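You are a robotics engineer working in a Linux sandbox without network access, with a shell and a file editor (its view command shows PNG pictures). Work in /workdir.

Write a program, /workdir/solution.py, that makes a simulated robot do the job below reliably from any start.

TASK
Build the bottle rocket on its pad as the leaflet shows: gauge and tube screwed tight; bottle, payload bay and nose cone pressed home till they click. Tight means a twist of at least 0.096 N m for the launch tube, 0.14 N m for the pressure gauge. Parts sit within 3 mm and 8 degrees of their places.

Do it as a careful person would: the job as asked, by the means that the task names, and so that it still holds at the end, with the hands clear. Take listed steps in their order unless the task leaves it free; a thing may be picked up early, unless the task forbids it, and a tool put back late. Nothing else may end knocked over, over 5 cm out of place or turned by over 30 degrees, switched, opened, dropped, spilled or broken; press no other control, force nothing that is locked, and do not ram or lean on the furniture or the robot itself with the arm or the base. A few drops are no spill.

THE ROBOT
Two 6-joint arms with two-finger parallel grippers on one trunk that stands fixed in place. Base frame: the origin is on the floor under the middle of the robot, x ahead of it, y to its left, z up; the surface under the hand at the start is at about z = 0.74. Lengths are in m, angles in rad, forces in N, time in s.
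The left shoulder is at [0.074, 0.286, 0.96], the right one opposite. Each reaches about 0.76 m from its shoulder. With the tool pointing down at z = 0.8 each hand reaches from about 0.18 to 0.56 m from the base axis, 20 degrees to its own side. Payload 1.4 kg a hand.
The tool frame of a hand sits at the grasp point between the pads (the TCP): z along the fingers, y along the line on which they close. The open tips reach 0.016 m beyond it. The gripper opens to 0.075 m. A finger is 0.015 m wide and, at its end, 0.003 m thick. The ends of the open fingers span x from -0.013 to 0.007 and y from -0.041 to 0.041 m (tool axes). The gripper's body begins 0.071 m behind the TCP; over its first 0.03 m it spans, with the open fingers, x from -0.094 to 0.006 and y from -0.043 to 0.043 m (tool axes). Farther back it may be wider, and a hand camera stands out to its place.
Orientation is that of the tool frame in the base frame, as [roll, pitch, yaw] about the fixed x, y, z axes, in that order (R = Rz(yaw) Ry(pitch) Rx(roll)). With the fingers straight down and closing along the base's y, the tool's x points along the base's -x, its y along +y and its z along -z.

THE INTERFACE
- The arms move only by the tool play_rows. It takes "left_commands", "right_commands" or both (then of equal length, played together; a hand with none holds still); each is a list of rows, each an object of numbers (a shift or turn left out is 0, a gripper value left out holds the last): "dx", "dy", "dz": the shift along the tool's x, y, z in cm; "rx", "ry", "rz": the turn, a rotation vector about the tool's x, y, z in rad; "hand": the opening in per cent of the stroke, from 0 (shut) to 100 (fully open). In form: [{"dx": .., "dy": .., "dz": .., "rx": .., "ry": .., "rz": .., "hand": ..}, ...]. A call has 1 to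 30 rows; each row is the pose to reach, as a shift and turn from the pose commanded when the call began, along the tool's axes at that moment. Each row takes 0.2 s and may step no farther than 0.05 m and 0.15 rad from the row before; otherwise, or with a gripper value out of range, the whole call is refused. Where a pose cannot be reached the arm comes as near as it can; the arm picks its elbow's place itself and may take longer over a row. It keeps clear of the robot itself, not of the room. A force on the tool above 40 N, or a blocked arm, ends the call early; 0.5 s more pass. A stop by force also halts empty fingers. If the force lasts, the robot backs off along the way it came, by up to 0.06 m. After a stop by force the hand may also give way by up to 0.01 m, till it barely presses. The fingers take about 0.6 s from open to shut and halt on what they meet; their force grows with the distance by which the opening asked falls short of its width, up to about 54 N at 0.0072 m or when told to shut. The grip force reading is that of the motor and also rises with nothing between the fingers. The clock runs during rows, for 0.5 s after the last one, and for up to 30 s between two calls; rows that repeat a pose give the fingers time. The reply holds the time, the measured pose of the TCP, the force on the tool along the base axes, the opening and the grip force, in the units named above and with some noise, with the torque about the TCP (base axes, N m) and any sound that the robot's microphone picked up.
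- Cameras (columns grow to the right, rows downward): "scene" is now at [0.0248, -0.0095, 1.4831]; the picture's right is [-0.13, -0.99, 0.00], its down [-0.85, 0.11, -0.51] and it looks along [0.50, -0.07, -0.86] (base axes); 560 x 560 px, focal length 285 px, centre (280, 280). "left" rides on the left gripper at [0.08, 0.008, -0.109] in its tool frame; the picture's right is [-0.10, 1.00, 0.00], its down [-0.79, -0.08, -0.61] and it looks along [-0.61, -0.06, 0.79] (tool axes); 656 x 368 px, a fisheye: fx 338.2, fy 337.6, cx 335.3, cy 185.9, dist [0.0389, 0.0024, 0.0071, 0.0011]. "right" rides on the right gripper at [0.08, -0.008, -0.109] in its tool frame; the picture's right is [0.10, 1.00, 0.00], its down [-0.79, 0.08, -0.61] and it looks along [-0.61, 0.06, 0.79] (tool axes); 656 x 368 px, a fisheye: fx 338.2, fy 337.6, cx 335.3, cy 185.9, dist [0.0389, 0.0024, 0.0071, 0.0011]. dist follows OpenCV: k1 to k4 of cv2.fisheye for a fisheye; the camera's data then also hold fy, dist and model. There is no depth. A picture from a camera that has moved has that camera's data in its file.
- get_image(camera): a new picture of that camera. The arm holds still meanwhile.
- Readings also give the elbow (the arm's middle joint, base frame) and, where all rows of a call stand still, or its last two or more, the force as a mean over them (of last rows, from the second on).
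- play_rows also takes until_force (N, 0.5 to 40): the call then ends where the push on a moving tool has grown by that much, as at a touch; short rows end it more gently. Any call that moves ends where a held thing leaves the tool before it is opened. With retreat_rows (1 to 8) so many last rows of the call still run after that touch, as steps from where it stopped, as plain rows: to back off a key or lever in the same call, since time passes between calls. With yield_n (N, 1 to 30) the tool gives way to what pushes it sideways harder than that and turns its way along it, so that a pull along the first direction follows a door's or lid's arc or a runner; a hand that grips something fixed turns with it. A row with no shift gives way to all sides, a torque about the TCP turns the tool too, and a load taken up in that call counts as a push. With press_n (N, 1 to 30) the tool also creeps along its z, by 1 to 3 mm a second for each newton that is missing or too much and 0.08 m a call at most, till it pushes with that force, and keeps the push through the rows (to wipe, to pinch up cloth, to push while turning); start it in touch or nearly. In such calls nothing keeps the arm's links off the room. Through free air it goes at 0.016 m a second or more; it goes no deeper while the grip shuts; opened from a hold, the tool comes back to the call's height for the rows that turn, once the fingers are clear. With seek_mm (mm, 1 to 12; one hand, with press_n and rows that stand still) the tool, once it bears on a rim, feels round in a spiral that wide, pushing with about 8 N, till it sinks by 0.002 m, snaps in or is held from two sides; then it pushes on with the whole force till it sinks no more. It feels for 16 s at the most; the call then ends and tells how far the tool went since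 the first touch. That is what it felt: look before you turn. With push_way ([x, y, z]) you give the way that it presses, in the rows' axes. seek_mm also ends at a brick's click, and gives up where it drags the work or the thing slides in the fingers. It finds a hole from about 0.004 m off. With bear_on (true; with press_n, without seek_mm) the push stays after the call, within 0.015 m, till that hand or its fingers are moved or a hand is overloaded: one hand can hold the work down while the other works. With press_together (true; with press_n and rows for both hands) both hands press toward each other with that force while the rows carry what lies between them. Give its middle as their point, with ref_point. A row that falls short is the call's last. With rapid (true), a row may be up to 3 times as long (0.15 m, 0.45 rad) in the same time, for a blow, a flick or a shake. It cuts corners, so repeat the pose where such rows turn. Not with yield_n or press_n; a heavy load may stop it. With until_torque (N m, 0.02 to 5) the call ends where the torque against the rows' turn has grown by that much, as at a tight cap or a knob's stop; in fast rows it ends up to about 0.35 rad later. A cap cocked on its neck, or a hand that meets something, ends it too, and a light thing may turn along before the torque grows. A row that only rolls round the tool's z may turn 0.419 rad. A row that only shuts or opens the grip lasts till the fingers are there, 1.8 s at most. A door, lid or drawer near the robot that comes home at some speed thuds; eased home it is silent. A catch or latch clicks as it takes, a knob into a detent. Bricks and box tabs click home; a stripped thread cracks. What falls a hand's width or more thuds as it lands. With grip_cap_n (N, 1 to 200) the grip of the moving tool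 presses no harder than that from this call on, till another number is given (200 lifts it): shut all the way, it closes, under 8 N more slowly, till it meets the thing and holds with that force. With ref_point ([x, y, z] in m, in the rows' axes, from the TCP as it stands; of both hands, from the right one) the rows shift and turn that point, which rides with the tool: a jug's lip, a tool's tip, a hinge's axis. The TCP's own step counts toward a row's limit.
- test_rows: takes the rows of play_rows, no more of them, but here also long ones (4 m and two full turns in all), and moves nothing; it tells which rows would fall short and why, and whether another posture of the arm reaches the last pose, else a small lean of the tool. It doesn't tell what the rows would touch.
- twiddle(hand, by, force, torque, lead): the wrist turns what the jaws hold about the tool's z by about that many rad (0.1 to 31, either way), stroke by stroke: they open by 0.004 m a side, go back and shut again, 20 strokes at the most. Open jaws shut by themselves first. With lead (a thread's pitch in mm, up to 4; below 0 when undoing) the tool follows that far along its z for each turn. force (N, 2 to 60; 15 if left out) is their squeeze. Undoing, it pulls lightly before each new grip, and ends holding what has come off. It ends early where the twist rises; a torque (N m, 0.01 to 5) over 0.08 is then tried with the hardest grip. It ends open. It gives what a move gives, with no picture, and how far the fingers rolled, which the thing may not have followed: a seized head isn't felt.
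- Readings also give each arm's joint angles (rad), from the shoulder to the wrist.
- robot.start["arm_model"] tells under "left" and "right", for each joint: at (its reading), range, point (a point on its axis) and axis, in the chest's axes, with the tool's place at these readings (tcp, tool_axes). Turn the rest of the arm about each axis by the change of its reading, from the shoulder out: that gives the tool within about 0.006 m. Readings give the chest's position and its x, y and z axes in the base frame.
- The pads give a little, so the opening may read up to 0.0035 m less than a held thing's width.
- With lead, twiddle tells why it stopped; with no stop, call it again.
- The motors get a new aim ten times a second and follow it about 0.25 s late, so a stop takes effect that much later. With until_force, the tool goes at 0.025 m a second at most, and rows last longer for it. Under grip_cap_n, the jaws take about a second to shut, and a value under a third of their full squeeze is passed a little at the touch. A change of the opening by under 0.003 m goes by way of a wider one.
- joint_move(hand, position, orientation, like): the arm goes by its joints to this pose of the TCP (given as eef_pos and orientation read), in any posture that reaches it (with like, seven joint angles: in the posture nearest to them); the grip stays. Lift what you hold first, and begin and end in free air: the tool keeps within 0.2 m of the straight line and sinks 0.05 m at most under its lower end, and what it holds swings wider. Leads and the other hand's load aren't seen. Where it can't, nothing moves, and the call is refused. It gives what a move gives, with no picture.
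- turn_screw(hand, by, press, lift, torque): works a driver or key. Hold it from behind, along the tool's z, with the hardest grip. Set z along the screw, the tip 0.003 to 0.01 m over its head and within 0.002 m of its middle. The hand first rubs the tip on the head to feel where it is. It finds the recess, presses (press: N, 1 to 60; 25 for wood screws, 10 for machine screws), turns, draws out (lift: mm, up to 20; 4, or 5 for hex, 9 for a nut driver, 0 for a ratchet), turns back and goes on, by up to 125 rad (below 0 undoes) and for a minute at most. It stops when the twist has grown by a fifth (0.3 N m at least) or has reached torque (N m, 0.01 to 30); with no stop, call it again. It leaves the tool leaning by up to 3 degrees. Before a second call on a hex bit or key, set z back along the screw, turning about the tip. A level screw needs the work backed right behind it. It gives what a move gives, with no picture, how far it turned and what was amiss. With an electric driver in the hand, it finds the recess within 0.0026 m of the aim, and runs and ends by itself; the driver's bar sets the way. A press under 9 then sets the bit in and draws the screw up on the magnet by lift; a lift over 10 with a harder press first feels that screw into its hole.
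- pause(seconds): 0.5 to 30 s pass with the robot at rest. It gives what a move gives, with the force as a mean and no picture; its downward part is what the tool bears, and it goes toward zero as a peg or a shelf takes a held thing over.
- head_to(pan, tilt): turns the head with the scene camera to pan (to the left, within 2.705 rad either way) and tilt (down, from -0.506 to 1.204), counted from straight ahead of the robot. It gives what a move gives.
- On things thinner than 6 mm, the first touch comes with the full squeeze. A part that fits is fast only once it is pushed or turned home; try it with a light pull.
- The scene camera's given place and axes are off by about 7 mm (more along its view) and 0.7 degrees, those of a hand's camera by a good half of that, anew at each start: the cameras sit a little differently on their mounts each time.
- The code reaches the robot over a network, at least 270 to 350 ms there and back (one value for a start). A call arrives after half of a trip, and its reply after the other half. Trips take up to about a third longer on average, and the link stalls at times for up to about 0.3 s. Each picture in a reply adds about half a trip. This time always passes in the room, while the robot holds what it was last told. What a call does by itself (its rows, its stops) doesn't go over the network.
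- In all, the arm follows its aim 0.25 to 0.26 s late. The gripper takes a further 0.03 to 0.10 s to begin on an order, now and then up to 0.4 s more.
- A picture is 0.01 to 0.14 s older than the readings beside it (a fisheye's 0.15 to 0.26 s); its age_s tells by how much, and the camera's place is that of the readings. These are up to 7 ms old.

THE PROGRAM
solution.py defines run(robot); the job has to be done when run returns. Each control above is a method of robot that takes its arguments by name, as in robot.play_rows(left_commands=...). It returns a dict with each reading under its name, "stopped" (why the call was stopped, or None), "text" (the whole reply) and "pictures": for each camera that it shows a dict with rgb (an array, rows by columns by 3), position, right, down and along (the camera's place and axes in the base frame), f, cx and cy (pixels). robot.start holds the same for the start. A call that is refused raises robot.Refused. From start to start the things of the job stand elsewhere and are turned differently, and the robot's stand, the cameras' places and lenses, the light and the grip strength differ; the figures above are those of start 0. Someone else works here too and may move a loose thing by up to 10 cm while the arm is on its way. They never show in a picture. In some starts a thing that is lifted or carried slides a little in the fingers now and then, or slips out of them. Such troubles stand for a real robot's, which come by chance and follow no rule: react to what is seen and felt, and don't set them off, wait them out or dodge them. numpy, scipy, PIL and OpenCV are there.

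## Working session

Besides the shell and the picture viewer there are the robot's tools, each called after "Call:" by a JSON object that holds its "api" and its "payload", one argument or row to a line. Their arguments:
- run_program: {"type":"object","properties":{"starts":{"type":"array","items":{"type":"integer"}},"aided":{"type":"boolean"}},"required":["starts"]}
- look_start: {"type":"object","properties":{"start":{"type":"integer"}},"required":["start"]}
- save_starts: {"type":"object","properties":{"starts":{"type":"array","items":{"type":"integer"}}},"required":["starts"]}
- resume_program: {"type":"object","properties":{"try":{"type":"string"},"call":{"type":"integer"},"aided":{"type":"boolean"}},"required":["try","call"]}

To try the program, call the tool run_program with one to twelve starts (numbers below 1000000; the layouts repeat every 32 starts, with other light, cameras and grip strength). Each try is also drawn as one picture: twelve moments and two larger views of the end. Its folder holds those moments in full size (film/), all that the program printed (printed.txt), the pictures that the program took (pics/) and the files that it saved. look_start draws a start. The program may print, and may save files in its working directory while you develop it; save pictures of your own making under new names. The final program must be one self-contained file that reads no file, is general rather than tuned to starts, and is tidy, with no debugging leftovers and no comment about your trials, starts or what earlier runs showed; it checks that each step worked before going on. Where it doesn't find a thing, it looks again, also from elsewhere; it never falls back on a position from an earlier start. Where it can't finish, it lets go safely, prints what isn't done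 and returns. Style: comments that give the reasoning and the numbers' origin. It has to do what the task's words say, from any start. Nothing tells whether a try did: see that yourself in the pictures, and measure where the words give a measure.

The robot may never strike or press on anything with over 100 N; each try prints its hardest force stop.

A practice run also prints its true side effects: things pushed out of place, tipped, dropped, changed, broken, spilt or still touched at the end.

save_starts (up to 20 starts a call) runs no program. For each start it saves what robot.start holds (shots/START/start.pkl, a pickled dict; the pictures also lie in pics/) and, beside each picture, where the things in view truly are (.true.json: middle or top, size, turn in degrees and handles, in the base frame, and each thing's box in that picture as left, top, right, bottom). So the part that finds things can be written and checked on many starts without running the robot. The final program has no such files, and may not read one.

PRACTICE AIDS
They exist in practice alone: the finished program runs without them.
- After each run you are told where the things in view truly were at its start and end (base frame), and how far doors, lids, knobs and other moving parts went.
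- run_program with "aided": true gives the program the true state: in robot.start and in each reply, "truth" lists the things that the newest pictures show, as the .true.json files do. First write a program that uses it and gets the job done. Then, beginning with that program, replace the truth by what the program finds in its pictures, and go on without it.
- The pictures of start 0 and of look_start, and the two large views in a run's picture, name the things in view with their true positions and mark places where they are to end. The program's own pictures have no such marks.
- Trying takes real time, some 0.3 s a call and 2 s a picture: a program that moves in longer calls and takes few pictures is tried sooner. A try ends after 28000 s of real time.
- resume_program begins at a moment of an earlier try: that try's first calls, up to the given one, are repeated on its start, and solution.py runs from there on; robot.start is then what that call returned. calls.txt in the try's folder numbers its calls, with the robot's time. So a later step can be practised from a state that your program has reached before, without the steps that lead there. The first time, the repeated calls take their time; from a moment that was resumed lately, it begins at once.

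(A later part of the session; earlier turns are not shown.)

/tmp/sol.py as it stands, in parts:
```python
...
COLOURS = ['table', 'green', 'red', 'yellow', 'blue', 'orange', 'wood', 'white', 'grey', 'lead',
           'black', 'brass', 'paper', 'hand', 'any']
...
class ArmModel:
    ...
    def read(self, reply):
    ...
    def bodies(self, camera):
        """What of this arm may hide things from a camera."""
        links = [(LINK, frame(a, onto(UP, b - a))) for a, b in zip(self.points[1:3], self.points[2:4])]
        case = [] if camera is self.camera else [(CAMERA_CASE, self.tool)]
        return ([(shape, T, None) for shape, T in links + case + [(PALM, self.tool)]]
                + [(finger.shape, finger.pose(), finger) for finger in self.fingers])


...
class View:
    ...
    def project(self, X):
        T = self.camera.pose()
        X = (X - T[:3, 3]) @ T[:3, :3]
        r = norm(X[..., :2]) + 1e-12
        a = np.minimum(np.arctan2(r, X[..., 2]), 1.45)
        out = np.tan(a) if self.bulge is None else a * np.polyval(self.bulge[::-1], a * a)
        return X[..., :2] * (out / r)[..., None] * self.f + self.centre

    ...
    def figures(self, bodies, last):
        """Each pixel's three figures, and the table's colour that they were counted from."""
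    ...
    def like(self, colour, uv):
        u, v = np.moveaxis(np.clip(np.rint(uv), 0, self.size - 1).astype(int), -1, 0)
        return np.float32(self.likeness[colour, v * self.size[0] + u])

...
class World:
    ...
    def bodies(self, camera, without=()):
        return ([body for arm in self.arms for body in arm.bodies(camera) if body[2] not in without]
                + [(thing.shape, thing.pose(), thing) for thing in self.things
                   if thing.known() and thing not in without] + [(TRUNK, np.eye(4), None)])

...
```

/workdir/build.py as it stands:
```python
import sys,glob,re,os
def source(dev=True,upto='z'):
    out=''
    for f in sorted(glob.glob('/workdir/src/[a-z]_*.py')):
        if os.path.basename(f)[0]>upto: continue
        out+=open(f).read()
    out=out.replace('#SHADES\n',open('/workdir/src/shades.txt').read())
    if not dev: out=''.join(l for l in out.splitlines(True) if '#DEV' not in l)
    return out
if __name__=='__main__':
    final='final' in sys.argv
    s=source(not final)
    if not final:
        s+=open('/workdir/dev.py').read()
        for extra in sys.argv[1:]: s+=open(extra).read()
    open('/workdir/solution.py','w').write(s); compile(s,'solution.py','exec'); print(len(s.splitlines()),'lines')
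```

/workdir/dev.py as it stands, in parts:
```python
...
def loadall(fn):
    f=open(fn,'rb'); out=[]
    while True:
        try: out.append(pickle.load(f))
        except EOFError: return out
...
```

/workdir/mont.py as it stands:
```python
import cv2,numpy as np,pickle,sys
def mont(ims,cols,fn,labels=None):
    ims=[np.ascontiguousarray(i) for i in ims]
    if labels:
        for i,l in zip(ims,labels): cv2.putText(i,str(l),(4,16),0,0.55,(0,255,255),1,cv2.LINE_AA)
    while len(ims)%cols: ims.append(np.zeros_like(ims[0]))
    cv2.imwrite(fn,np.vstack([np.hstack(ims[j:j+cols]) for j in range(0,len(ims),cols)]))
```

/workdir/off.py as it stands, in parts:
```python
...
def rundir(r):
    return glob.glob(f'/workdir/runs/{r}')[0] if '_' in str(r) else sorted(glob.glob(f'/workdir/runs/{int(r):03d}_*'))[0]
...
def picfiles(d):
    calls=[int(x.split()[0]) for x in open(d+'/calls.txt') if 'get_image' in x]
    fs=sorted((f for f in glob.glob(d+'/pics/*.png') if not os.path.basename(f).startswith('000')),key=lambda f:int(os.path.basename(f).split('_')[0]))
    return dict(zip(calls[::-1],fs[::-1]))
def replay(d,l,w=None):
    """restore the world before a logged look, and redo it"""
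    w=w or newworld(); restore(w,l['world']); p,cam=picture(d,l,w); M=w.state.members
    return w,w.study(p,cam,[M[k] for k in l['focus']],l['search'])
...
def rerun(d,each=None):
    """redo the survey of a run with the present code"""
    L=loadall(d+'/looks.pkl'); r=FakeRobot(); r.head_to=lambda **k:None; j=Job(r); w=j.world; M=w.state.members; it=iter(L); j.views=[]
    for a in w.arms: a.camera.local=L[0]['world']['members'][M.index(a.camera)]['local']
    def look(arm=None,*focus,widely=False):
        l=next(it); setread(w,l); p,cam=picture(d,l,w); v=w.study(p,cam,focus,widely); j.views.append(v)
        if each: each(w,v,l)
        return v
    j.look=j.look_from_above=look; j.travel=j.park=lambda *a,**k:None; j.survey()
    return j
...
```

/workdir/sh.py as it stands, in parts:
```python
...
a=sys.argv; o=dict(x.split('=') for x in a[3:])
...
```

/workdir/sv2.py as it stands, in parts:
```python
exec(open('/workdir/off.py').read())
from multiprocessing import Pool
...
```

```bash
cd /workdir && sed -n '/=== gauge/,$p' runs/032_start44/log.txt | cut -c1-220 | head -90
```

```text
[29] === gauge
[29] leg 3.1 right tilt 10 goal
[31] look r | gauge 0.63 e[ -56.1 -473.4   -0. ] t0/0
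[35] look r | gauge 0.55 e[ -58.  -474.6   -0. ] t0/0
[38] gap 41.4
[40] look r | gauge 0.40 e[ -60.7 -476.6   30.8] t1/0
[40] leg 3.2 right tilt 8 goal
[42] look r | gauge 0.35 e[-199.7 -310.4   57.4] t1/0 | stud 0.70
[44] helper worth 2.4 far 0.3
[46]   tipped? gauge 74 2 [ 1. 11.  2.  9.  1.  3. -1.]
[46] look l | gauge 0.40 e[-202.5 -309.3   43.8] t0/0 | stud 0.67
[47] look r | gauge 0.26 e[-202.3 -309.8   43.5] t0/0 | stud 0.84
[48]   to 16.9 h 16.8 off [ 1.3 -1.2] [-0.2  0.1 -0.2] F [-0.8 -0.3  0.7] 
[49]   to 16.2 h 16.3 off [0.8 1.4] [ 0.3 -0.1  0.2] F [-0.1  0.7 -0.5] 
[50]   tipped? gauge 70 2 [ 0. 10.  2. 15.  0.  5. -1.]
[50] look l | gauge 0.35 e[-201.5 -298.7   32.5] t34/0 | stud 0.09
[51]   tipped? gauge 171 3 [ 9.  7.  7.  8. 22. 16. 13.]
[51] look r | gauge 0.23 e[-201.3 -299.2   32.3] t34/0 | stud 0.81
[51] TROUBLE the gauge does not sit in the hand as it did
[54]   tipped? gauge 110 12 [21. 13. 10. 19. 15.  6.  6.]
[54] look l | gauge 0.23 e[-202.3 -300.7   49.2] t31/0
[55]   tipped? gauge 184 7 [ 7. 10. 11.  7. 31. 16. 24.]
[55] look r | gauge 0.25 e[-202.  -299.6   49.7] t31/0
[55] === gauge
[55] leg 4.2 right tilt 23 goal
[58]   tipped? gauge 175 8 [ 8. 10. 10. 11. 23. 15. 23.]
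[58] look r | gauge 0.45 e[-201.9 -307.9   56.3] t1/0 | stud nan
[60] helper worth 2.4 far 0.25
[62]   tipped? gauge 88 9 [ 6.  4. 12.  6.  8. 13.  0.]
[62] look l | gauge 0.21 e[-202.1 -309.5   44.4] t1/0 | stud 0.88
[63]   tipped? gauge 171 6 [ 9.  8.  3. 10. 22. 16. 22.]
[63] look r | gauge 0.45 e[-202.2 -309.3   44.5] t1/0 | stud nan
[64]   to 16.4 h 15.6 off [-1.3 -0.3] [-0.2  0.5 -0.1] F [-0.6 -0.3  1.4] 
[65]   to 16.1 h 15.8 off [-0.2 -0.3] [-0.1  0.4 -0.1] F [-5.3 -2.9 -0.7] 
[66]   tipped? gauge 82 9 [ 8.  0. 11.  2.  9. 10.  0.]
[66] look l | gauge 0.18 e[-202.1 -309.4   38.8] t0/0 | stud 0.90
[67]   tipped? gauge 178 4 [ 6.  7.  3.  7. 16. 14. 19.]
[67] look r | gauge 0.45 e[-202.2 -309.4   38.8] t0/0 | stud nan
[68]   to 15.8 h 15.7 off [-0.5 -0. ] [-0.2  0.2 -0. ] F [0.1 0.5 0.4] 
[68] aligned gauge in 2 aside [0. 0. 0.] miss 0.5 h 15.7
[69]   to 11.8 h 12.4 off [1.7 0.1] [ 0.1 -0.2 -0. ] F [-3.2 -2.8  0.4] 
[70]   to 8.1 h 8.9 off [1.1 0.7] [ 0.1 -0.4 -0. ] F [ 0.  -0.5  0.7] 
[71]   to 4.3 h 6.6 off [1.7 0. ] [ 0.2 -0.3 -0.1] F [0.4 0.4 1.8] 
[72]   press h 6.2 off [ 1.3 -0.8 -0.  -0.1 -0.3 -0.1] F [-1.  -1.6  1.5] 
[72] === screw gauge
[74] stroke -0.70 of -0.70 M [1. 4. 5.] F [3.  0.4 0.8] lag 3
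[78] look r | gauge 0.55 e[-200.8 -309.3   25.8] t1/0
[78] mark
[80] look r | gauge 0.34 e[-200.4 -309.4   20.7] t2/0
[86] look r | gauge 0.11 e[-200.4 -309.5   20.7] t2/0
[91] gap 41.8
[93] stroke -3.13 of -3.14 M [-1.  0.  7.] F [-3.3 -3.2  4.1] lag 13
[93] total 0.50
[96] look r | gauge -0.69 e[-202.2 -309.1   22.9] t0/0
[96] height 0.0
[99] gap 0.0
[101] TROUBLE the gauge is not well between the fingers
[101] === gauge
[101] === seek gauge
[114]   find gauge [(-0.8, [0.33, 0.02]), (-0.71, [0.33, 0.02]), (0.72, [0.54, 0.33]), (0.42, [0.34, -0.03])] None
[114]   find ballast [(0.53, [0.35, -0.03]), (0.26, [0.17, -0.28]), (0.28, [0.17, -0.23]), (0.28, [0.19, -0.13]), (0.25, [0.17, 0.2]), (-0.18, [0.43, 0.03])] None
[114] leg 3.5 left tilt 0 goal
[117] look l | gauge 0.70 e[11.3  4.4 -0. ] t0/0
[123] look l | gauge 0.67 e[11.2  4.3 -0. ] t0/0
[125] gap 38.5
[127] look l | gauge 0.65 e[10.9  4.5 -0. ] t2/1
[127] leg 3.4 left tilt 1 goal
[128]   >> stopped in row 9 (left hand): the held thing left the tool; the commanded pose is now the measured one
[128] TROUBLE the left arm was stopped: stopped in row 9 (left hand): the held thing left the tool; the commanded pose is now the measured one
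[132] === gauge
[132] === seek gauge
[148]   find gauge [(-0.67, [0.33, 0.02]), (-0.56, [0.33, 0.02])] None
[153]   find gauge [(-0.67, [0.33, 0.02]), (-0.57, [0.33, 0.02])] None
[157]   find gauge [(-0.7, [0.33, 0.02]), (-0.61, [0.33, 0.02]), (-0.06, [0.17, -0.13]), (-0.05, [0.17, -0.19])] None
[161]   find gauge [(-0.66, [0.33, 0.02]), (-0.59, [0.33, 0.02]), (0.08, [0.82, -0.62])] None
[161] TROUBLE the gauge is not to be seen
[161] === gauge
[161] === seek gauge
[182]   find gauge [(-0.69, [0.33, 0.02]), (-0.58, [0.33, 0.02])] None
[186]   find gauge [(-0.71, [0.33, 0.02]), (-0.62, [0.33, 0.02])] None
[190]   find gauge [(-0.68, [0.33, 0.02]), (-0.6, [0.33, 0.02]), (-0.19, [0.45, 0.04]), (0.08, [0.82, -0.62])] None
[190] TROUBLE the gauge is not to be seen
[190] === gauge
[190] === seek gauge
[215]   find gauge [(-0.7, [0.33, 0.02]), (-0.62, [0.33, 0.02])] None
[219]   find gauge [(-0.67, [0.33, 0.02]), (-0.59, [0.33, 0.02]), (0.09, [0.82, -0.62]), (-0.18, [0.46, 0.03])] None
[219] TROUBLE the gauge is not to be seen
[219] === gauge
[219] === seek gauge
[244]   find gauge [(-0.7, [0.33, 0.02]), (-0.61, [0.33, 0.02]), (-0.06, [0.17, -0.14])] None
```

```bash
cd /workdir && export OMP_NUM_THREADS=1 OPENBLAS_NUM_THREADS=1 && cat sh.py sv2.py; cat > sheet.py <<'E'
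# raw pictures side by side: sheet.py RUN n1,n2.. [cols]
exec(open('/workdir/off.py').read())
d=rundir(sys.argv[1]); P=picfiles(d); cols=int(sys.argv[3]) if len(sys.argv)>3 else 3; ims=[]
ns=sorted(P)[:13] if sys.argv[2]=='s' else map(int,sys.argv[2].split(','))
for n in ns:
    im=cv2.resize(cv2.imread(P[n]),(656,368)); cv2.putText(im,str(n),(5,20),0,.7,(0,255,0),2); ims.append(im)
ims+=[ims[0]*0]*(-len(ims)%cols); im=np.vstack([np.hstack(ims[k:k+cols]) for k in range(0,len(ims),cols)])
cv2.imwrite('v/a.png',cv2.resize(im,None,fx=min(1,1600/im.shape[1]),fy=min(1,1600/im.shape[1]),interpolation=cv2.INTER_AREA))
E
python3 sheet.py 032_start34 s 4
```

```text
exec(open('/workdir/off.py').read())
a=sys.argv; o=dict(x.split('=') for x in a[3:])
show(a[1],[int(x) for x in a[2].split(',')],cols=int(o.get('cols',2)),zoom=float(o.get('zoom',1)),crop=eval(o.get('crop','None')))
exec(open('/workdir/off.py').read())
from multiprocessing import Pool
def one(d):
    i=int(d.split('start')[1]); j=rerun(d); w=j.world
    return {k:sorted([x[0] for x in p],reverse=True)[:2] for k,p in j.polls.items()}
ds=[d for p in sys.argv[1:] for d in sorted(glob.glob(f'/workdir/runs/{p}*'))]
with Pool(2) as P: R=[r for r in P.map(one,ds,1) if r]
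for k in R[0]: print(k,sorted(r[k][0] for r in R if r.get(k))[:8],'rivals',sorted((r[k][1] for r in R if len(r.get(k,[]))>1),reverse=True)[:4])
```

View /workdir/v/a.png

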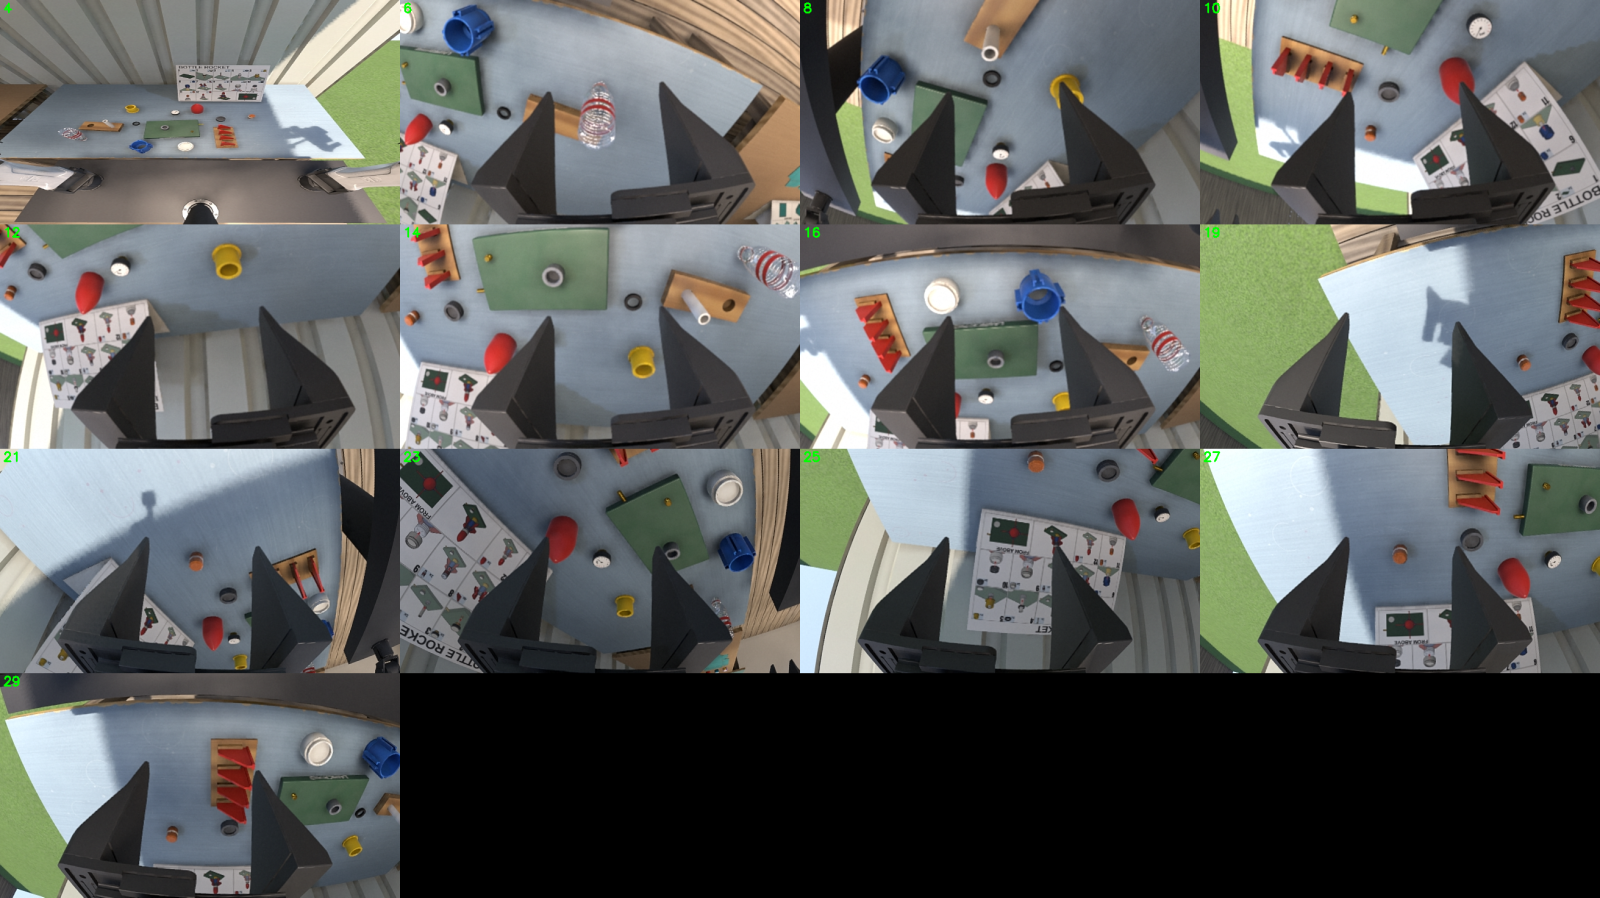

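```bash
cd /workdir && cat gmm.py; cat src/shades.txt; ls shots | wc -l
```

```text
import pickle,numpy as np
S=pickle.load(open('/tmp/S.pkl','rb')); out='SHADES = [\n'; rng=np.random.default_rng(0)
for n,x in S.items():
    if n=='table':
        out+='''    ('table', 0.000, 0.000, -0.010, 0.021, 0.029, 0.140, -0.59, 0.00, 0.00),
    ('table', 0.015, -0.020, -0.240, 0.028, 0.038, 0.140, -0.70, 0.00, 0.00),
    ('table', 0.025, -0.035, 0.480, 0.022, 0.028, 0.160, -0.60, 0.00, 0.00),
'''; continue
    if n=='paper':
        out+="    ('paper', 0.120, -0.090, 0.080, 0.035, 0.045, 0.300, -0.70, 0.00, 0.00),\n"; continue
    x=np.vstack(x).astype(float); K={'table':3,'white':2,'green':2,'hand':1,'wood':1,'black':1,'lead':2,'orange':2,'hand':1,'grey':1}.get(n,1)
    o=np.argsort(x[:,2]); r=np.zeros((len(x),K))
    for k,p in enumerate(np.array_split(o,K)): r[p,k]=1
    for it in range(60):
        pi=r.sum(0)/len(x); mu=r.T@x/r.sum(0)[:,None]; C=[((x-mu[k]).T*r[:,k])@(x-mu[k])/r[:,k].sum()+np.diag([.008,.008,.05])**2 for k in range(K)]
        p=np.stack([pi[k]*np.exp(-.5*(((x-mu[k])@np.linalg.inv(C[k]))*(x-mu[k])).sum(1))/np.sqrt(np.linalg.det(C[k]))/15.75 for k in range(K)],1)
        r=p/(p.sum(1,keepdims=True)+0.02)
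    for k in range(K):
        s=np.sqrt(np.diag(C[k])); R=C[k]/np.outer(s,s); s=s*1.15
        line=f"    ('{n}', "+', '.join([f'{v:.3f}' for v in [*mu[k],*s]]+[f'{v:.2f}' for v in (R[0,1],R[0,2],R[1,2])])+'),\n'; out+=line; print(line[:-1],len(x),pi[k].round(2))
open('/workdir/src/shades.txt','w').write(out+"    ('hand', -0.020, 0.000, -1.200, 0.110, 0.090, 0.250, -0.30, 0.00, 0.00),\n]\n")
SHADES = [
    ('table', 0.000, 0.000, -0.010, 0.021, 0.029, 0.140, -0.59, 0.00, 0.00),
    ('table', 0.015, -0.020, -0.240, 0.028, 0.038, 0.140, -0.70, 0.00, 0.00),
    ('table', 0.025, -0.035, 0.480, 0.022, 0.028, 0.160, -0.60, 0.00, 0.00),
    ('green', -0.131, -0.210, -0.720, 0.075, 0.070, 0.300, 0.45, 0.65, 0.01),
    ('green', -0.137, -0.286, -0.416, 0.031, 0.042, 0.127, -0.12, 0.34, 0.19),
    ('red', 1.252, -0.194, -0.730, 0.154, 0.113, 0.239, -0.50, -0.41, 0.46),
    ('red', 0.950, -0.080, -1.450, 0.200, 0.110, 0.300, -0.50, 0.00, 0.00),
    ('yellow', 0.311, -1.382, -0.384, 0.049, 0.339, 0.335, -0.65, -0.50, 0.55),
    ('blue', -0.529, 0.550, -0.769, 0.151, 0.090, 0.290, -0.87, 0.58, -0.66),
    ('orange', 0.624, -0.528, -0.674, 0.079, 0.152, 0.316, -0.93, -0.25, 0.28),
    ('orange', 0.645, -0.570, -0.229, 0.053, 0.117, 0.154, -0.90, -0.55, 0.47),
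    ('wood', 0.380, -0.455, -0.367, 0.040, 0.066, 0.263, -0.59, -0.14, -0.06),
    ('white', 0.110, -0.080, -0.300, 0.035, 0.045, 0.220, -0.75, 0.00, 0.00),
    ('white', 0.110, -0.092, 0.022, 0.050, 0.067, 0.195, -0.87, 0.07, 0.03),
    ('white', 0.133, -0.113, 0.300, 0.024, 0.034, 0.194, -0.74, 0.09, -0.04),
    ('grey', 0.081, -0.072, -0.502, 0.042, 0.044, 0.422, 0.09, 0.20, -0.06),
    ('lead', 0.072, -0.013, -1.146, 0.047, 0.062, 0.291, -0.59, -0.08, 0.10),
    ('lead', 0.101, -0.047, -0.617, 0.024, 0.034, 0.241, -0.63, 0.09, 0.01),
    ('black', 0.065, -0.045, -1.070, 0.051, 0.055, 0.426, -0.72, 0.07, -0.18),
    ('black', -0.020, -0.180, -1.200, 0.080, 0.080, 0.280, 0.30, 0.00, 0.00),
    ('brass', 0.288, -0.922, -0.536, 0.082, 0.242, 0.311, -0.81, -0.01, 0.42),
    ('brass', 0.190, -1.070, -1.460, 0.100, 0.270, 0.350, -0.50, 0.00, 0.00),
    ('paper', 0.120, -0.090, 0.080, 0.035, 0.045, 0.300, -0.70, 0.00, 0.00),
    ('hand', 0.094, -0.069, -0.957, 0.054, 0.054, 0.197, -0.68, 0.27, -0.15),
    ('hand', -0.020, 0.000, -1.200, 0.110, 0.090, 0.250, -0.30, 0.00, 0.00),
]
32
```

```bash
cd /workdir && export OMP_NUM_THREADS=1 OPENBLAS_NUM_THREADS=1 && python3 sheet.py 032_start44 s 4 && cp v/a.png v/b.png && python3 - <<'E'
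exec(open('/workdir/off.py').read())
d=rundir('032_start34'); L={l['n']:l for l in loadall(d+'/looks.pkl')}
for n in (4,16,23,29):
    w,v=replay(d,L[n]); u=v.project(np.array([.269,.057,.765])); f,t=v.figures(w.bodies(v.camera),None); u=u.round().astype(int)
    print(n,u,'table',t,'rgb',v.rgb[u[1],u[0]],'fig',f[u[1],u[0]],{c:round(float(v.like(i,u)),2) for i,c in enumerate(COLOURS)})
E
```

```text
4 [259 366] table [-0.06  0.05  5.  ] rgb [254.25 253.79 236.72] fig [ 0.06 -0.12  0.55] {'table': 1.0, 'green': 0.11, 'red': 0.01, 'yellow': 0.05, 'blue': 0.01, 'orange': 0.0, 'wood': 0.01, 'white': 0.19, 'grey': 0.75, 'lead': 0.03, 'black': 0.2, 'brass': 0.1, 'paper': 0.52, 'hand': 0.02, 'any': 0.6}
16 [236 116] table [-0.05  0.05  5.13] rgb [254.95 254.95 254.99] fig [ 0.05 -0.05  0.44] {'table': 1.0, 'green': 0.05, 'red': 0.01, 'yellow': 0.03, 'blue': 0.01, 'orange': 0.0, 'wood': 0.01, 'white': 0.36, 'grey': 0.3, 'lead': 0.04, 'black': 0.13, 'brass': 0.07, 'paper': 0.49, 'hand': 0.02, 'any': 0.6}
23 [542  70] table [-0.09  0.07  4.66] rgb [211.61 202.85 190.53] fig [ 0.13 -0.13  0.68] {'table': 0.11, 'green': 0.07, 'red': 0.01, 'yellow': 0.09, 'blue': 0.01, 'orange': 0.0, 'wood': 0.01, 'white': 1.0, 'grey': 0.36, 'lead': 0.03, 'black': 0.12, 'brass': 0.08, 'paper': 0.9, 'hand': 0.01, 'any': 0.6}
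29 [526 125] table [-0.09  0.08  4.88] rgb [233.11 222.21 206.02] fig [ 0.13 -0.15  0.55] {'table': 0.07, 'green': 0.09, 'red': 0.01, 'yellow': 0.09, 'blue': 0.0, 'orange': 0.0, 'wood': 0.02, 'white': 1.0, 'grey': 0.29, 'lead': 0.04, 'black': 0.12, 'brass': 0.1, 'paper': 0.82, 'hand': 0.01, 'any': 0.6}
```

View /workdir/v/b.png

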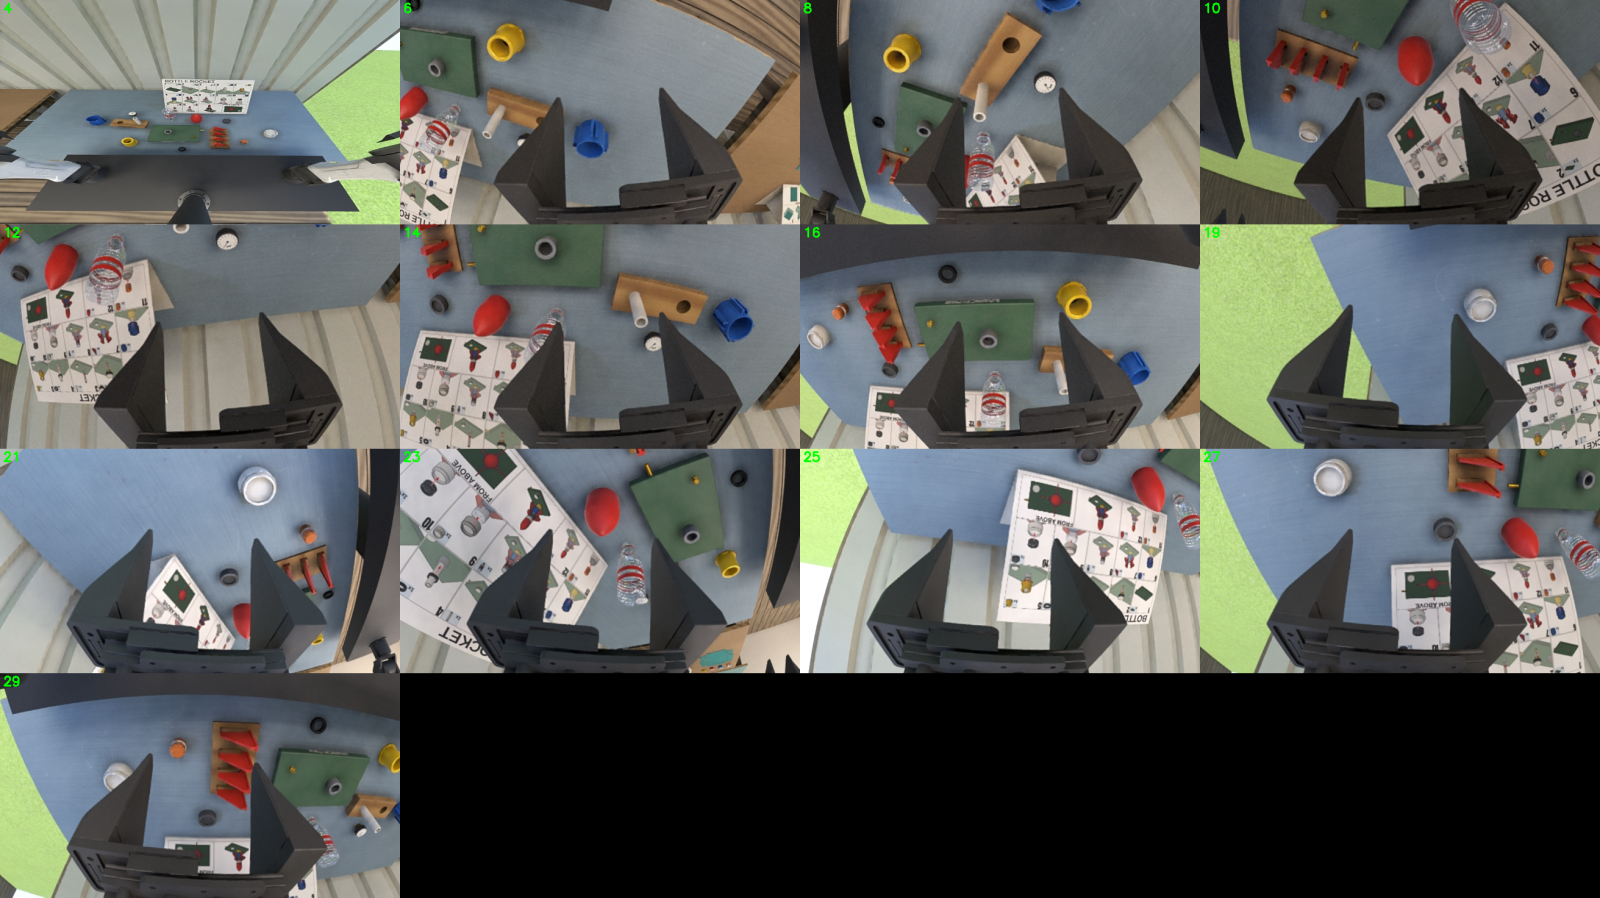

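```bash
cd /workdir && sed -n '/=== collar/,/\[5[0-9][0-9]\]/p' runs/032_start39/log.txt | cut -c1-150 | awk 'NR<45 || NR>150' | head -150
```

```text
[268] === collar
[268] leg 2.6 left tilt 30 goal
[271] look l | collar 0.97 e[6.8 5.8 0.1] t0/0
[280] look l | collar 0.98 e[6.8 5.7 0.1] t0/0
[282] gap 46.9
[284] look l | collar 0.99 e[7.8 5.4 0.5] t0/1
[284] leg 2.5 left tilt 29 goal
[286] look l | collar 0.98 e[8.3 4.8 0.6] t1/2 | tube 1.80 e[7.7 4.3 0.2] t0/0
[291] helper worth 2.3 far 0.25
[293] look l | collar 0.98 e[7.5 4.2 0.4] t0/1 | tube 0.88 e[7.8 4.2 0.2] t0/0
[294] look r | collar 0.89 e[7.6 4.1 0.3] t0/1 | tube nan e[7.8 4.2 0.2] t0/0
[295]   to 34.2 h 33.8 off [-0.2 -0.6] [ 0.  -0.1 -0.2] F [-3.7  3.   0.2] 
[296]   to 33.3 h 33.3 off [-0.2  0.2] [ 0.  -0.1 -0.1] F [0.2 0.3 0.1] 
[297] look l | collar 0.98 e[ 7.7  3.7 -0. ] t0/1 | tube 0.66 e[7.8 4.2 0.3] t0/0
[298] look r | collar 0.88 e[ 7.7  3.7 -0. ] t0/1 | tube nan e[7.8 4.2 0.3] t0/0
[299]   to 32.7 h 30.9 off [-0.6  1.6] [0.2 0.4 0.1] F [-3.   2.1 -0.6] 
[300]   to 32.4 h 30.2 off [-1.4  0.4] [0.2 0.4 0.1] F [-1.   0.3 -0.1] 
[301]   to 32.1 h 30.1 off [-0.3 -0.5] [0.  0.2 0.1] F [0.4 0.2 0.7] 
[301] aligned collar in 4 aside [0. 0. 0.] miss 0.6 h 30.1
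[302]   to 29.1 h 29.1 off [ 1.2 -1.4] [-0.1 -0.   0.1] F [-1.7  1.6  0.6] 
[303]   to 26.1 h 26.2 off [ 1.3 -1. ] [-0.1 -0.   0.1] F [0.5 0.7 0.3] 
[304]   to 23.1 h 25.7 off [ 1.4 -1.4] [-0.2 -0.2  0.1] F [ 2.4 -0.7  2. ] 
[305]   to 20.1 h 25.4 off [ 1.9 -1.3] [-0.2 -0.3  0.1] F [0.1 0.  1.8] 
[308] look l | collar 0.97 e[7.5 4.3 0.9] t1/2 | tube 0.93 e[7.7 4.3 0.3] t0/0
[309] look r | collar 0.89 e[8.8 4.2 0.9] t1/2 | tube nan e[7.8 4.2 0.3] t0/0
[310]   to 33.5 h 28.8 off [-1.5  0.5] [-0.   0.3 -0. ] F [ 5.4 -3.  -1.1] 
[311]   to 33.2 h 28.2 off [-1.8  0.6] [ 0.1  0.3 -0. ] F [-1.8  0.3 -0.2] 
[312] look l | collar 0.97 e[ 7.5  4.6 -0. ] t0/1 | tube 0.48 e[7.8 4.1 0.4] t0/0
[313] look r | collar 0.91 e[ 7.7  4.6 -0. ] t0/1 | tube nan e[7.8 4.1 0.4] t0/0
[314]   to 32.9 h 28.9 off [-1.2  0.7] [ 0.   0.3 -0.1] F [-1.5  1.4 -0.4] 
[315]   to 32.6 h 29.6 off [ 0.4 -0.6] [-0.1  0.1 -0.1] F [-1.5  0.9  0.6] 
[315] aligned collar in 3 aside [-0.7  0.6  0. ] miss 0.7 h 29.6
[316]   to 29.6 h 29.1 off [ 1.7 -0.7] [-0.2 -0.2 -0.1] F [ 1.4 -1.3  0.9] 
[317]   to 26.6 h 26.5 off [ 2.  -0.6] [-0.3 -0.3 -0. ] F [ 1.6 -0.7  0.7] 
[318]   to 23.6 h 25.9 off [ 1.2 -2.4] [-0.2 -0.3 -0.3] F [-3.4  1.9  2. ] 
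[319]   to 20.6 h 25.9 off [ 1.9 -1.5] [-0.3 -0.4 -0.1] F [-0.9  0.6  2.4] 
[322] look l | collar 0.97 e[8.6 4.2 0.9] t0/1 | tube 0.77 e[7.4 4.2 0.4] t1/0
[323] look r | collar 0.91 e[8.8 4.1 0.8] t0/1 | tube nan e[7.4 4.3 0.4] t1/0
[324]   to 34.1 h 33.3 off [0.6 0. ] [-0.1  0.  -0.1] F [ 0.5 -1.  -0.1] 
[325]   to 33.4 h 32.8 off [ 0.4 -0.2] [-0.1  0.  -0.2] F [-0.1  1.4  0.8] 
[326] look l | collar 0.98 e[8.  3.7 0.5] t1/1 | tube 0.52 e[7.4 4.2 0.4] t1/0
[327] look r | collar 0.87 e[8.  3.8 0.8] t1/1 | tube nan e[7.4 4.3 0.4] t1/0
[328]   to 33.0 h 31.8 off [0.7 0.3] [-0.1  0.   0.2] F [1.2 0.5 1.5] 
[329]   to 32.7 h 32.1 off [0.8 0.3] [-0.1  0.   0.2] F [0.4 0.2 0.2] 
[453] gap 59.1
[455] look l | can 1.00 e[7.7 4.5 0.8] t1/0
[455] leg 2.5 left tilt 20 goal
[457] look l | can 0.98 e[7.9 2.9 1.2] t1/1 | collar nan e[8.5 2.5 0.4] t1/0
[461] helper worth 2.4 far 0.25
[463] look l | can 0.98 e[8.3 3.  0. ] t1/1 | collar 0.99 e[8.4 2.6 0.4] t0/0
[464] look r | can 0.86 e[8.3 3.  1. ] t1/1 | collar 0.83 e[8.3 2.6 0.5] t0/0
[465]   to 12.5 h 12.1 off [-1.   0.8] [-0.   0.2  0.1] F [ 1.1 -0.6 -0.5] 
[466]   to 12.2 h 11.3 off [-0.9  0.6] [0.1 0.3 0.1] F [-3.9  2.3 -1.2] 
[467] look l | can 0.99 e[8.3 3.3 0.5] t0/0 | collar nan e[8.3 2.7 0.5] t0/0
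[468] look r | can 0.90 e[8.4 3.3 0.6] t0/0 | collar 0.86 e[8.3 2.7 0.5] t0/0
[469]   to 11.9 h 10.3 off [-0.3  0.5] [ 0.2  0.2 -0.1] F [-6.9  3.6 -0.4] 
[469] aligned can in 2 aside [0. 0. 0.] miss 0.6 h 10.3
[470]   to 8.9 h 9.2 off [ 1.5 -0.9] [-0.1 -0.1 -0.2] F [0.1 0.4 1.7] 
[471]   to 5.9 h 7.5 off [ 1.7 -0.9] [-0.1 -0.2 -0.2] F [0.4 0.2 0.2] 
[472]   to 2.9 h 4.1 off [ 0.5 -0.1] [-0.  -0.1 -0.1] F [ 0.8 -0.9  0.7] 
[473]   to -0.1 h 0.6 off [-0.  -0.1] [ 0.1 -0.2 -0.1] F [-3.7  2.9 -0.2] 
[474]   press h 0.1 off [-0.1  0.2 -0.   0.2 -0.2 -0.1] F [-0.4  0.6  2.1] 
[478] look l | can 0.97 e[7.5 3.4 1.1] t0/0
[479] look r | can 0.94 e[7.9 3.3 1. ] t0/0
[479] home? can [-0.3  0.5  0. ] lean 0.3 score 0.97
[479] mark
[479] === fin
[479] leg 3.0 right tilt 30 goal
[482] look r | fin 0.92 e[6.9 1.9 0.3] t0/0
[487] look r | fin 0.92 e[6.9 1.9 0.3] t0/0
[489] gap 3.6
[491] look r | fin 0.83 e[7.3 1.2 7.5] t2/2
[491] leg 2.6 right tilt 31 goal
[493] look r | can 0.96 e[7.6 2.8 0.6] t0/0 | fin 0.85 e[ 6.   1.5 10.7] t1/1
[495] helper worth 2.7 far 0.2
[497] look l | can 0.97 e[7.6 2.7 0.7] t0/0 | fin 0.82 e[7.1 1.7 9.3] t2/3
[498] look r | can 0.95 e[ 7.6  2.9 -0.3] t0/0 | fin 0.90 e[7.1 1.7 9.2] t2/3
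[499]   to 48.3 h 60.4 off [5.9 2.7] [ 1.1 -2.1 -0. ] F [-0.6  0.   4.5] 
[500]   to 44.3 h 60.0 off [4.7 3.8] [ 1.1 -2.   0. ] F [-0.5 -1.3  4.7] 
```

View /workdir/runs/032_start39/film.png

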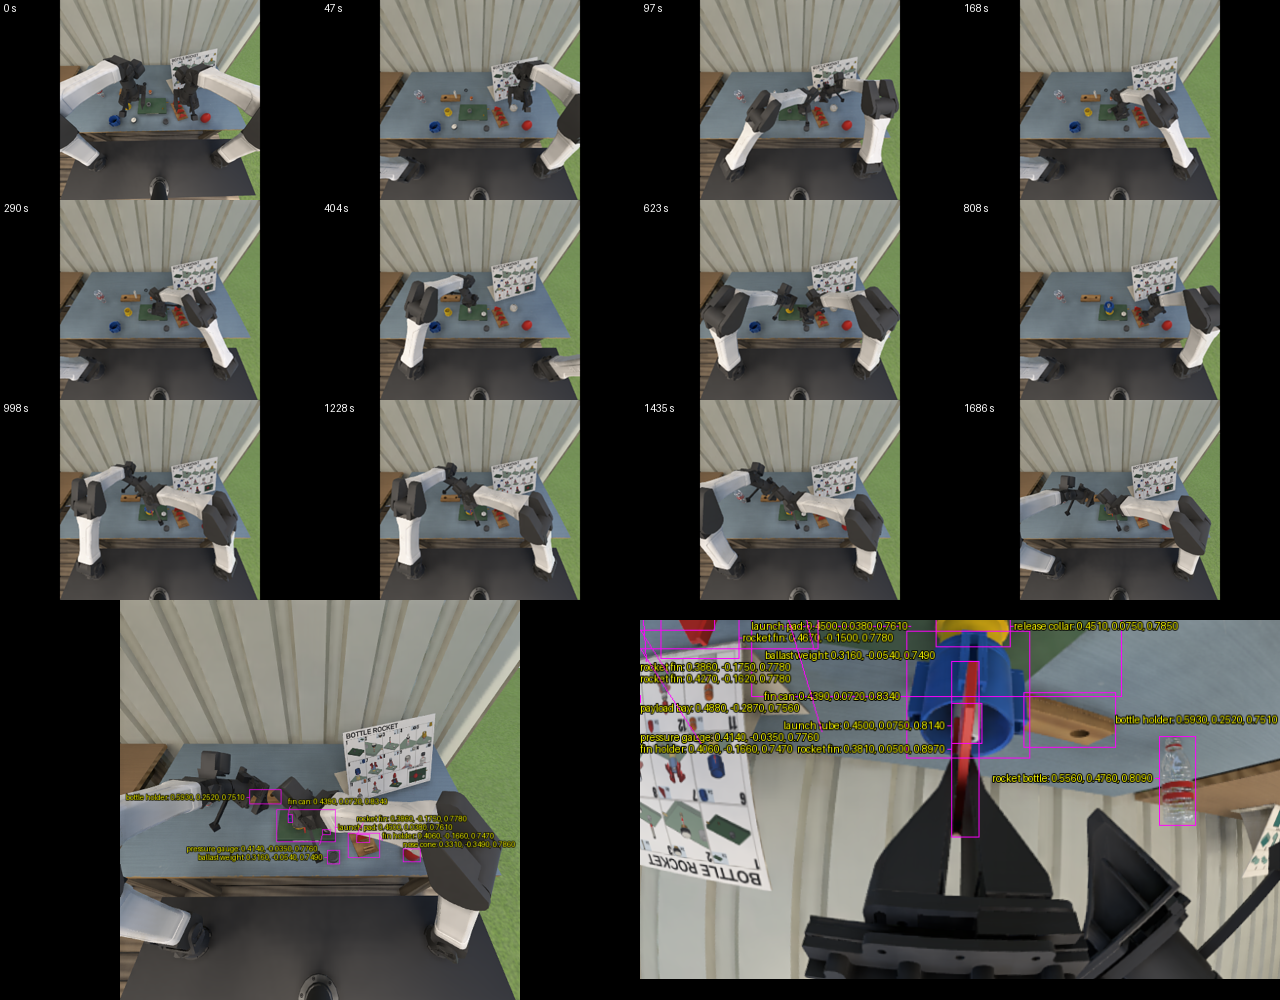

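```bash
cd /workdir && export OMP_NUM_THREADS=1 OPENBLAS_NUM_THREADS=1 && awk -F'[][]' '$2>=495 && $2<=560' runs/032_start39/log.txt | cut -c1-170; cat mv.py; python3 mv.py 032_start39 491 503 r; python3 sh.py 032_start39 493,497,498,501,502,505
```

```text
[495] helper worth 2.7 far 0.2
[497] look l | can 0.97 e[7.6 2.7 0.7] t0/0 | fin 0.82 e[7.1 1.7 9.3] t2/3
[498] look r | can 0.95 e[ 7.6  2.9 -0.3] t0/0 | fin 0.90 e[7.1 1.7 9.2] t2/3
[499]   to 48.3 h 60.4 off [5.9 2.7] [ 1.1 -2.1 -0. ] F [-0.6  0.   4.5] 
[500]   to 44.3 h 60.0 off [4.7 3.8] [ 1.1 -2.   0. ] F [-0.5 -1.3  4.7] 
[501] look l | can 0.96 e[ 7.6  2.8 -0.2] t0/0 | fin 0.80 e[7.3 2.1 8.3] t3/3
[502] look r | can 0.95 e[ 7.6  2.9 -0.2] t0/0 | fin 0.92 e[7.4 2.  8.2] t3/3
[503]   to 40.3 h 59.7 off [6.  2.7] [ 1.2 -2.  -0.4] F [-2.4 -2.5  5.2] 
[504]   to 36.3 h 60.0 off [5.5 3.6] [ 1.3 -2.3 -0.2] F [0.  1.6 7.8] 
[505]   to 32.3 h 59.4 off [6.4 2.7] [ 1.5 -2.6 -0.5] F [-2.7 -1.5  6.4] 
[506]   to 28.3 h 59.2 off [6.1 3.2] [ 1.7 -2.7 -0.4] F [-0.9 -0.7  9.4] 
[507]   to 24.3 h 58.9 off [6.6 2.8] [ 1.8 -2.8 -0.3] F [-3.6 -2.6 10.1] 
[508]   to 20.3 h 59.0 off [6.7 3.3] [ 1.9 -2.9 -0.2] F [-0.8  0.7 12. ] 
[508] aligned fin in 7 aside [0. 0. 0.] miss 7.5 h 59.0
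[509]   to 16.3 h 59.0 off [7.2 4. ] [ 2.  -3.1 -0.2] F [ 0.2  0.2 13. ] 
[512]   tipped? fin 202 5 [58. 13. 11.  1.  1.  4.  0.]
[512] look l | can 0.88 e[15.6  6.9 -3.2] t0/11 | fin 0.68 e[5.7 0.2 1.4] t3/3
[513] look r | can 0.91 e[15.5  6.7 -3.3] t0/11 | fin 0.89 e[6.9 1.7 1.8] t3/3
[514]   to 53.0 h 47.9 off [-12.3 -12.8] [-2.3  1.8  0. ] F [-2.4 -2.7 -1.2] 
[515]   to 52.7 h 51.0 off [-4.1 -3.3] [-1.4  1.1  0.6] F [-1.5 -2.7 -0.1] 
[516] look l | can 0.82 e[14.5  6.7 -3.3] t0/10 | fin 0.75 e[7.3 2.3 1.1] t2/2
[517] look r | can 0.93 e[14.5  6.7 -3.3] t0/10 | fin 0.94 e[7.4 2.7 1.2] t2/2
[518]   to 51.4 h 51.9 off [-1.   0.2] [-0.6  0.7  0.4] F [-2.6 -1.8 -1.7] 
[519]   to 49.6 h 52.7 off [1.9 2.2] [-0.1  0.1  0.5] F [1.1 0.9 2.9] 
[520]   to 47.4 h 52.6 off [3.  2.1] [ 0.3 -0.4  0.1] F [0.9 1.7 3. ] 
[521]   to 45.2 h 52.8 off [2.9 1.8] [ 0.6 -0.8  0.1] F [4.3 5.3 3.4] 
[522]   to 42.9 h 52.5 off [2.5 1.4] [ 0.6 -0.7  0.1] F [1.3 1.1 4. ] 
[523]   to 40.9 h 51.5 off [0.4 1.6] [ 0.6 -0.6 -0. ] F [-3.8 -5.6  1.3] 
[523] aligned fin in 7 aside [-0.3  0.3  0. ] miss 1.7 h 51.5
[524]   to 36.9 h 52.1 off [2.2 1.6] [ 0.9 -0.8 -0.2] F [0.2 0.6 4.5] 
[525]   to 32.9 h 52.2 off [3.3 2.4] [ 0.9 -1.1 -0.3] F [0.2 1.4 4.3] 
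[528] look l | can 0.87 e[15.2  8.7 -3.2] t0/12 | fin 0.72 e[6.8 2.6 0.9] t3/2
[529] look r | can 0.84 e[15.2  8.2 -3.3] t0/12 | fin 0.93 e[7.1 2.8 1.1] t3/2
[530]   to 51.2 h 48.9 off [-8.8 -8.9] [-1.8  2.   0.1] F [0.6 1.9 0.2] 
[531]   to 50.9 h 48.1 off [-4.8 -4.2] [-1.2  1.5  0. ] F [-2.1 -1.2 -0.5] 
[532] look l | can 0.61 e[18.2  8.2 -2.3] t0/15 | fin 0.76 e[7.3 2.4 1.3] t2/1
[533] look r | can 0.89 e[18.1  8.2 -2.3] t0/15 | fin 0.90 e[7.4 2.9 1.4] t2/1
[534]   to 50.6 h 47.6 off [-1.7 -0.7] [-0.7  1.   0.1] F [-2.9 -3.8 -1.7] 
[535]   to 50.3 h 48.2 off [-1.3  0.2] [-0.6  0.8  0.2] F [-1.7 -1.2  0.2] 
[536]   to 50.0 h 48.7 off [0.8 1.7] [-0.2  0.4  0.3] F [0.2 0.4 0.5] 
[537]   to 49.7 h 47.8 off [1.5 1.9] [ 0.2 -0.1  0.1] F [2.7 3.2 2.4] 
[538]   to 49.4 h 47.5 off [2.  1.5] [ 0.3 -0.1  0. ] F [3.2 4.4 3.2] 
[539]   to 49.1 h 47.4 off [1.2 1.1] [ 0.5 -0.3  0.1] F [4.  3.1 2. ] 
[539] aligned fin in 7 aside [ 0.1 -0.6  0. ] miss 1.7 h 47.4
[540]   to 47.6 h 47.6 off [0.9 0.8] [ 0.5 -0.4 -0.2] F [3.  4.7 0.9] 
[541]   to 46.1 h 47.1 off [0.9 0.7] [ 0.5 -0.4 -0.2] F [2.3 3.1 3. ] 
[542]   to 44.6 h 47.1 off [-0.4  0.8] [ 0.4 -0.3 -0.1] F [-3.  -5.3 -1.3] 
[543]   to 43.1 h 47.3 off [0.5 0. ] [ 0.4 -0.4 -0.2] F [1.3 0.8 1.1] 
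[546] look l | can 0.77 e[17.8  8.2 -2.3] t0/15 | fin 0.73 e[6.4 2.4 1.1] t1/1
[547] look r | can 0.85 e[17.7  8.  -2.4] t0/15 | fin 0.91 e[6.9 3.  1.3] t1/1
[548]   to 50.7 h 50.5 off [-2.9 -4.1] [-0.8  0.2 -0.4] F [1.1 2.  1.7] 
[549]   to 49.6 h 47.2 off [-2.1 -3.2] [-1.   0.3 -0.1] F [-1.9 -1.8  0. ] 
[550] look l | can 0.62 e[17.7  8.  -2.4] t0/16 | fin 0.79 e[7.1 3.1 1.9] t1/1
[551] look r | can 0.87 e[17.7  8.  -2.4] t0/16 | fin 0.91 e[7.2 2.2 2. ] t1/1
[552]   to 49.3 h 47.9 off [-0.4 -0.2] [-0.5  0.4  0.3] F [-2.6 -2.5  0.4] 
[552] aligned fin in 2 aside [0.5 0.6 0. ] miss 0.4 h 47.9
[553]   to 47.8 h 48.0 off [0.8 0.5] [-0.  0.  0.] F [2.9 4.1 3.1] 
[554]   to 46.3 h 47.7 off [0.7 0.6] [ 0.1 -0.   0.1] F [0.2 1.7 3.3] 
[555]   to 44.8 h 47.5 off [0.7 0.7] [ 0.1 -0.   0.1] F [1.1 1.6 3.2] 
[556]   to 43.3 h 47.3 off [-0.2  1.9] [ 0.2 -0.2  0.3] F [-3.  -3.6  2.2] 
[557]   to 41.8 h 47.2 off [1.1 1. ] [ 0.4 -0.3  0.2] F [-0.3  1.6  4.7] 
[560] look l | can 0.77 e[17.5  8.2 -2.4] t0/15 | fin 0.74 e[6.6 2.9 1.7] t0/0
import sys,pickle,numpy as np
np.set_printoptions(precision=1,suppress=True,linewidth=200)
f=open(f'runs/{sys.argv[1]}/moves.pkl','rb'); lo,hi=map(int,sys.argv[2:4]); o=None
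while True:
    try: m=pickle.load(f)
    except EOFError: break
    if lo<=m['n']<=hi and (len(sys.argv)<5 or m['arm'][0]==sys.argv[4]):
        if o is None: o=m['read'][:3,3]
        print(m['n'],m['arm'][0],m['rows'],'cmd',(m['cmd'][:3,3]-o)*1e3,'read',(m['read'][:3,3]-o)*1e3,'lag',(m['read'][:3,3]-m['cmd'][:3,3])*1e3,'lead',m['lead'][:3]*1e3,'F',m['force'],'gap %.1f'%(m['gap']*1e3))
492 r 17 cmd [ 0.7  2.6 -0.4] read [0. 0. 0.] lag [-0.7 -2.6  0.4] lead [0. 0. 3.] F [-3.4 -5.3 -2.2] gap 3.3
494 r 1 cmd [ 1.2  2.5 -5.3] read [ 2.5  1.9 -2.4] lag [ 1.3 -0.6  2.9] lead [0. 0. 3.] F [1.8 3.4 1.8] gap 3.3
495 r 2 cmd [  0.3   3.  -21.2] read [  3.3   5.  -11.7] lag [3.  2.  9.5] lead [-0.9  0.4 -1.2] F [-0.2 -0.7  1.6] gap 3.3
499 r 2 cmd [ -2.5   1.1 -29.6] read [  4.3   4.3 -12. ] lag [ 6.8  3.2 17.6] lead [-2.3 -1.3 -7.2] F [-0.6  0.   4.5] gap 3.3
500 r 1 cmd [ -6.   -0.5 -33.1] read [  3.2   5.3 -12.3] lag [ 9.2  5.8 20.8] lead [-5.8 -3.  -6.7] F [-0.5 -1.3  4.7] gap 3.3
503 r 1 cmd [ -9.   -2.7 -36.1] read [  4.2   4.4 -12.1] lag [13.2  7.1 24. ] lead [-8.5 -5.3 -6.3] F [-2.4 -2.5  5.2] gap 3.3
```

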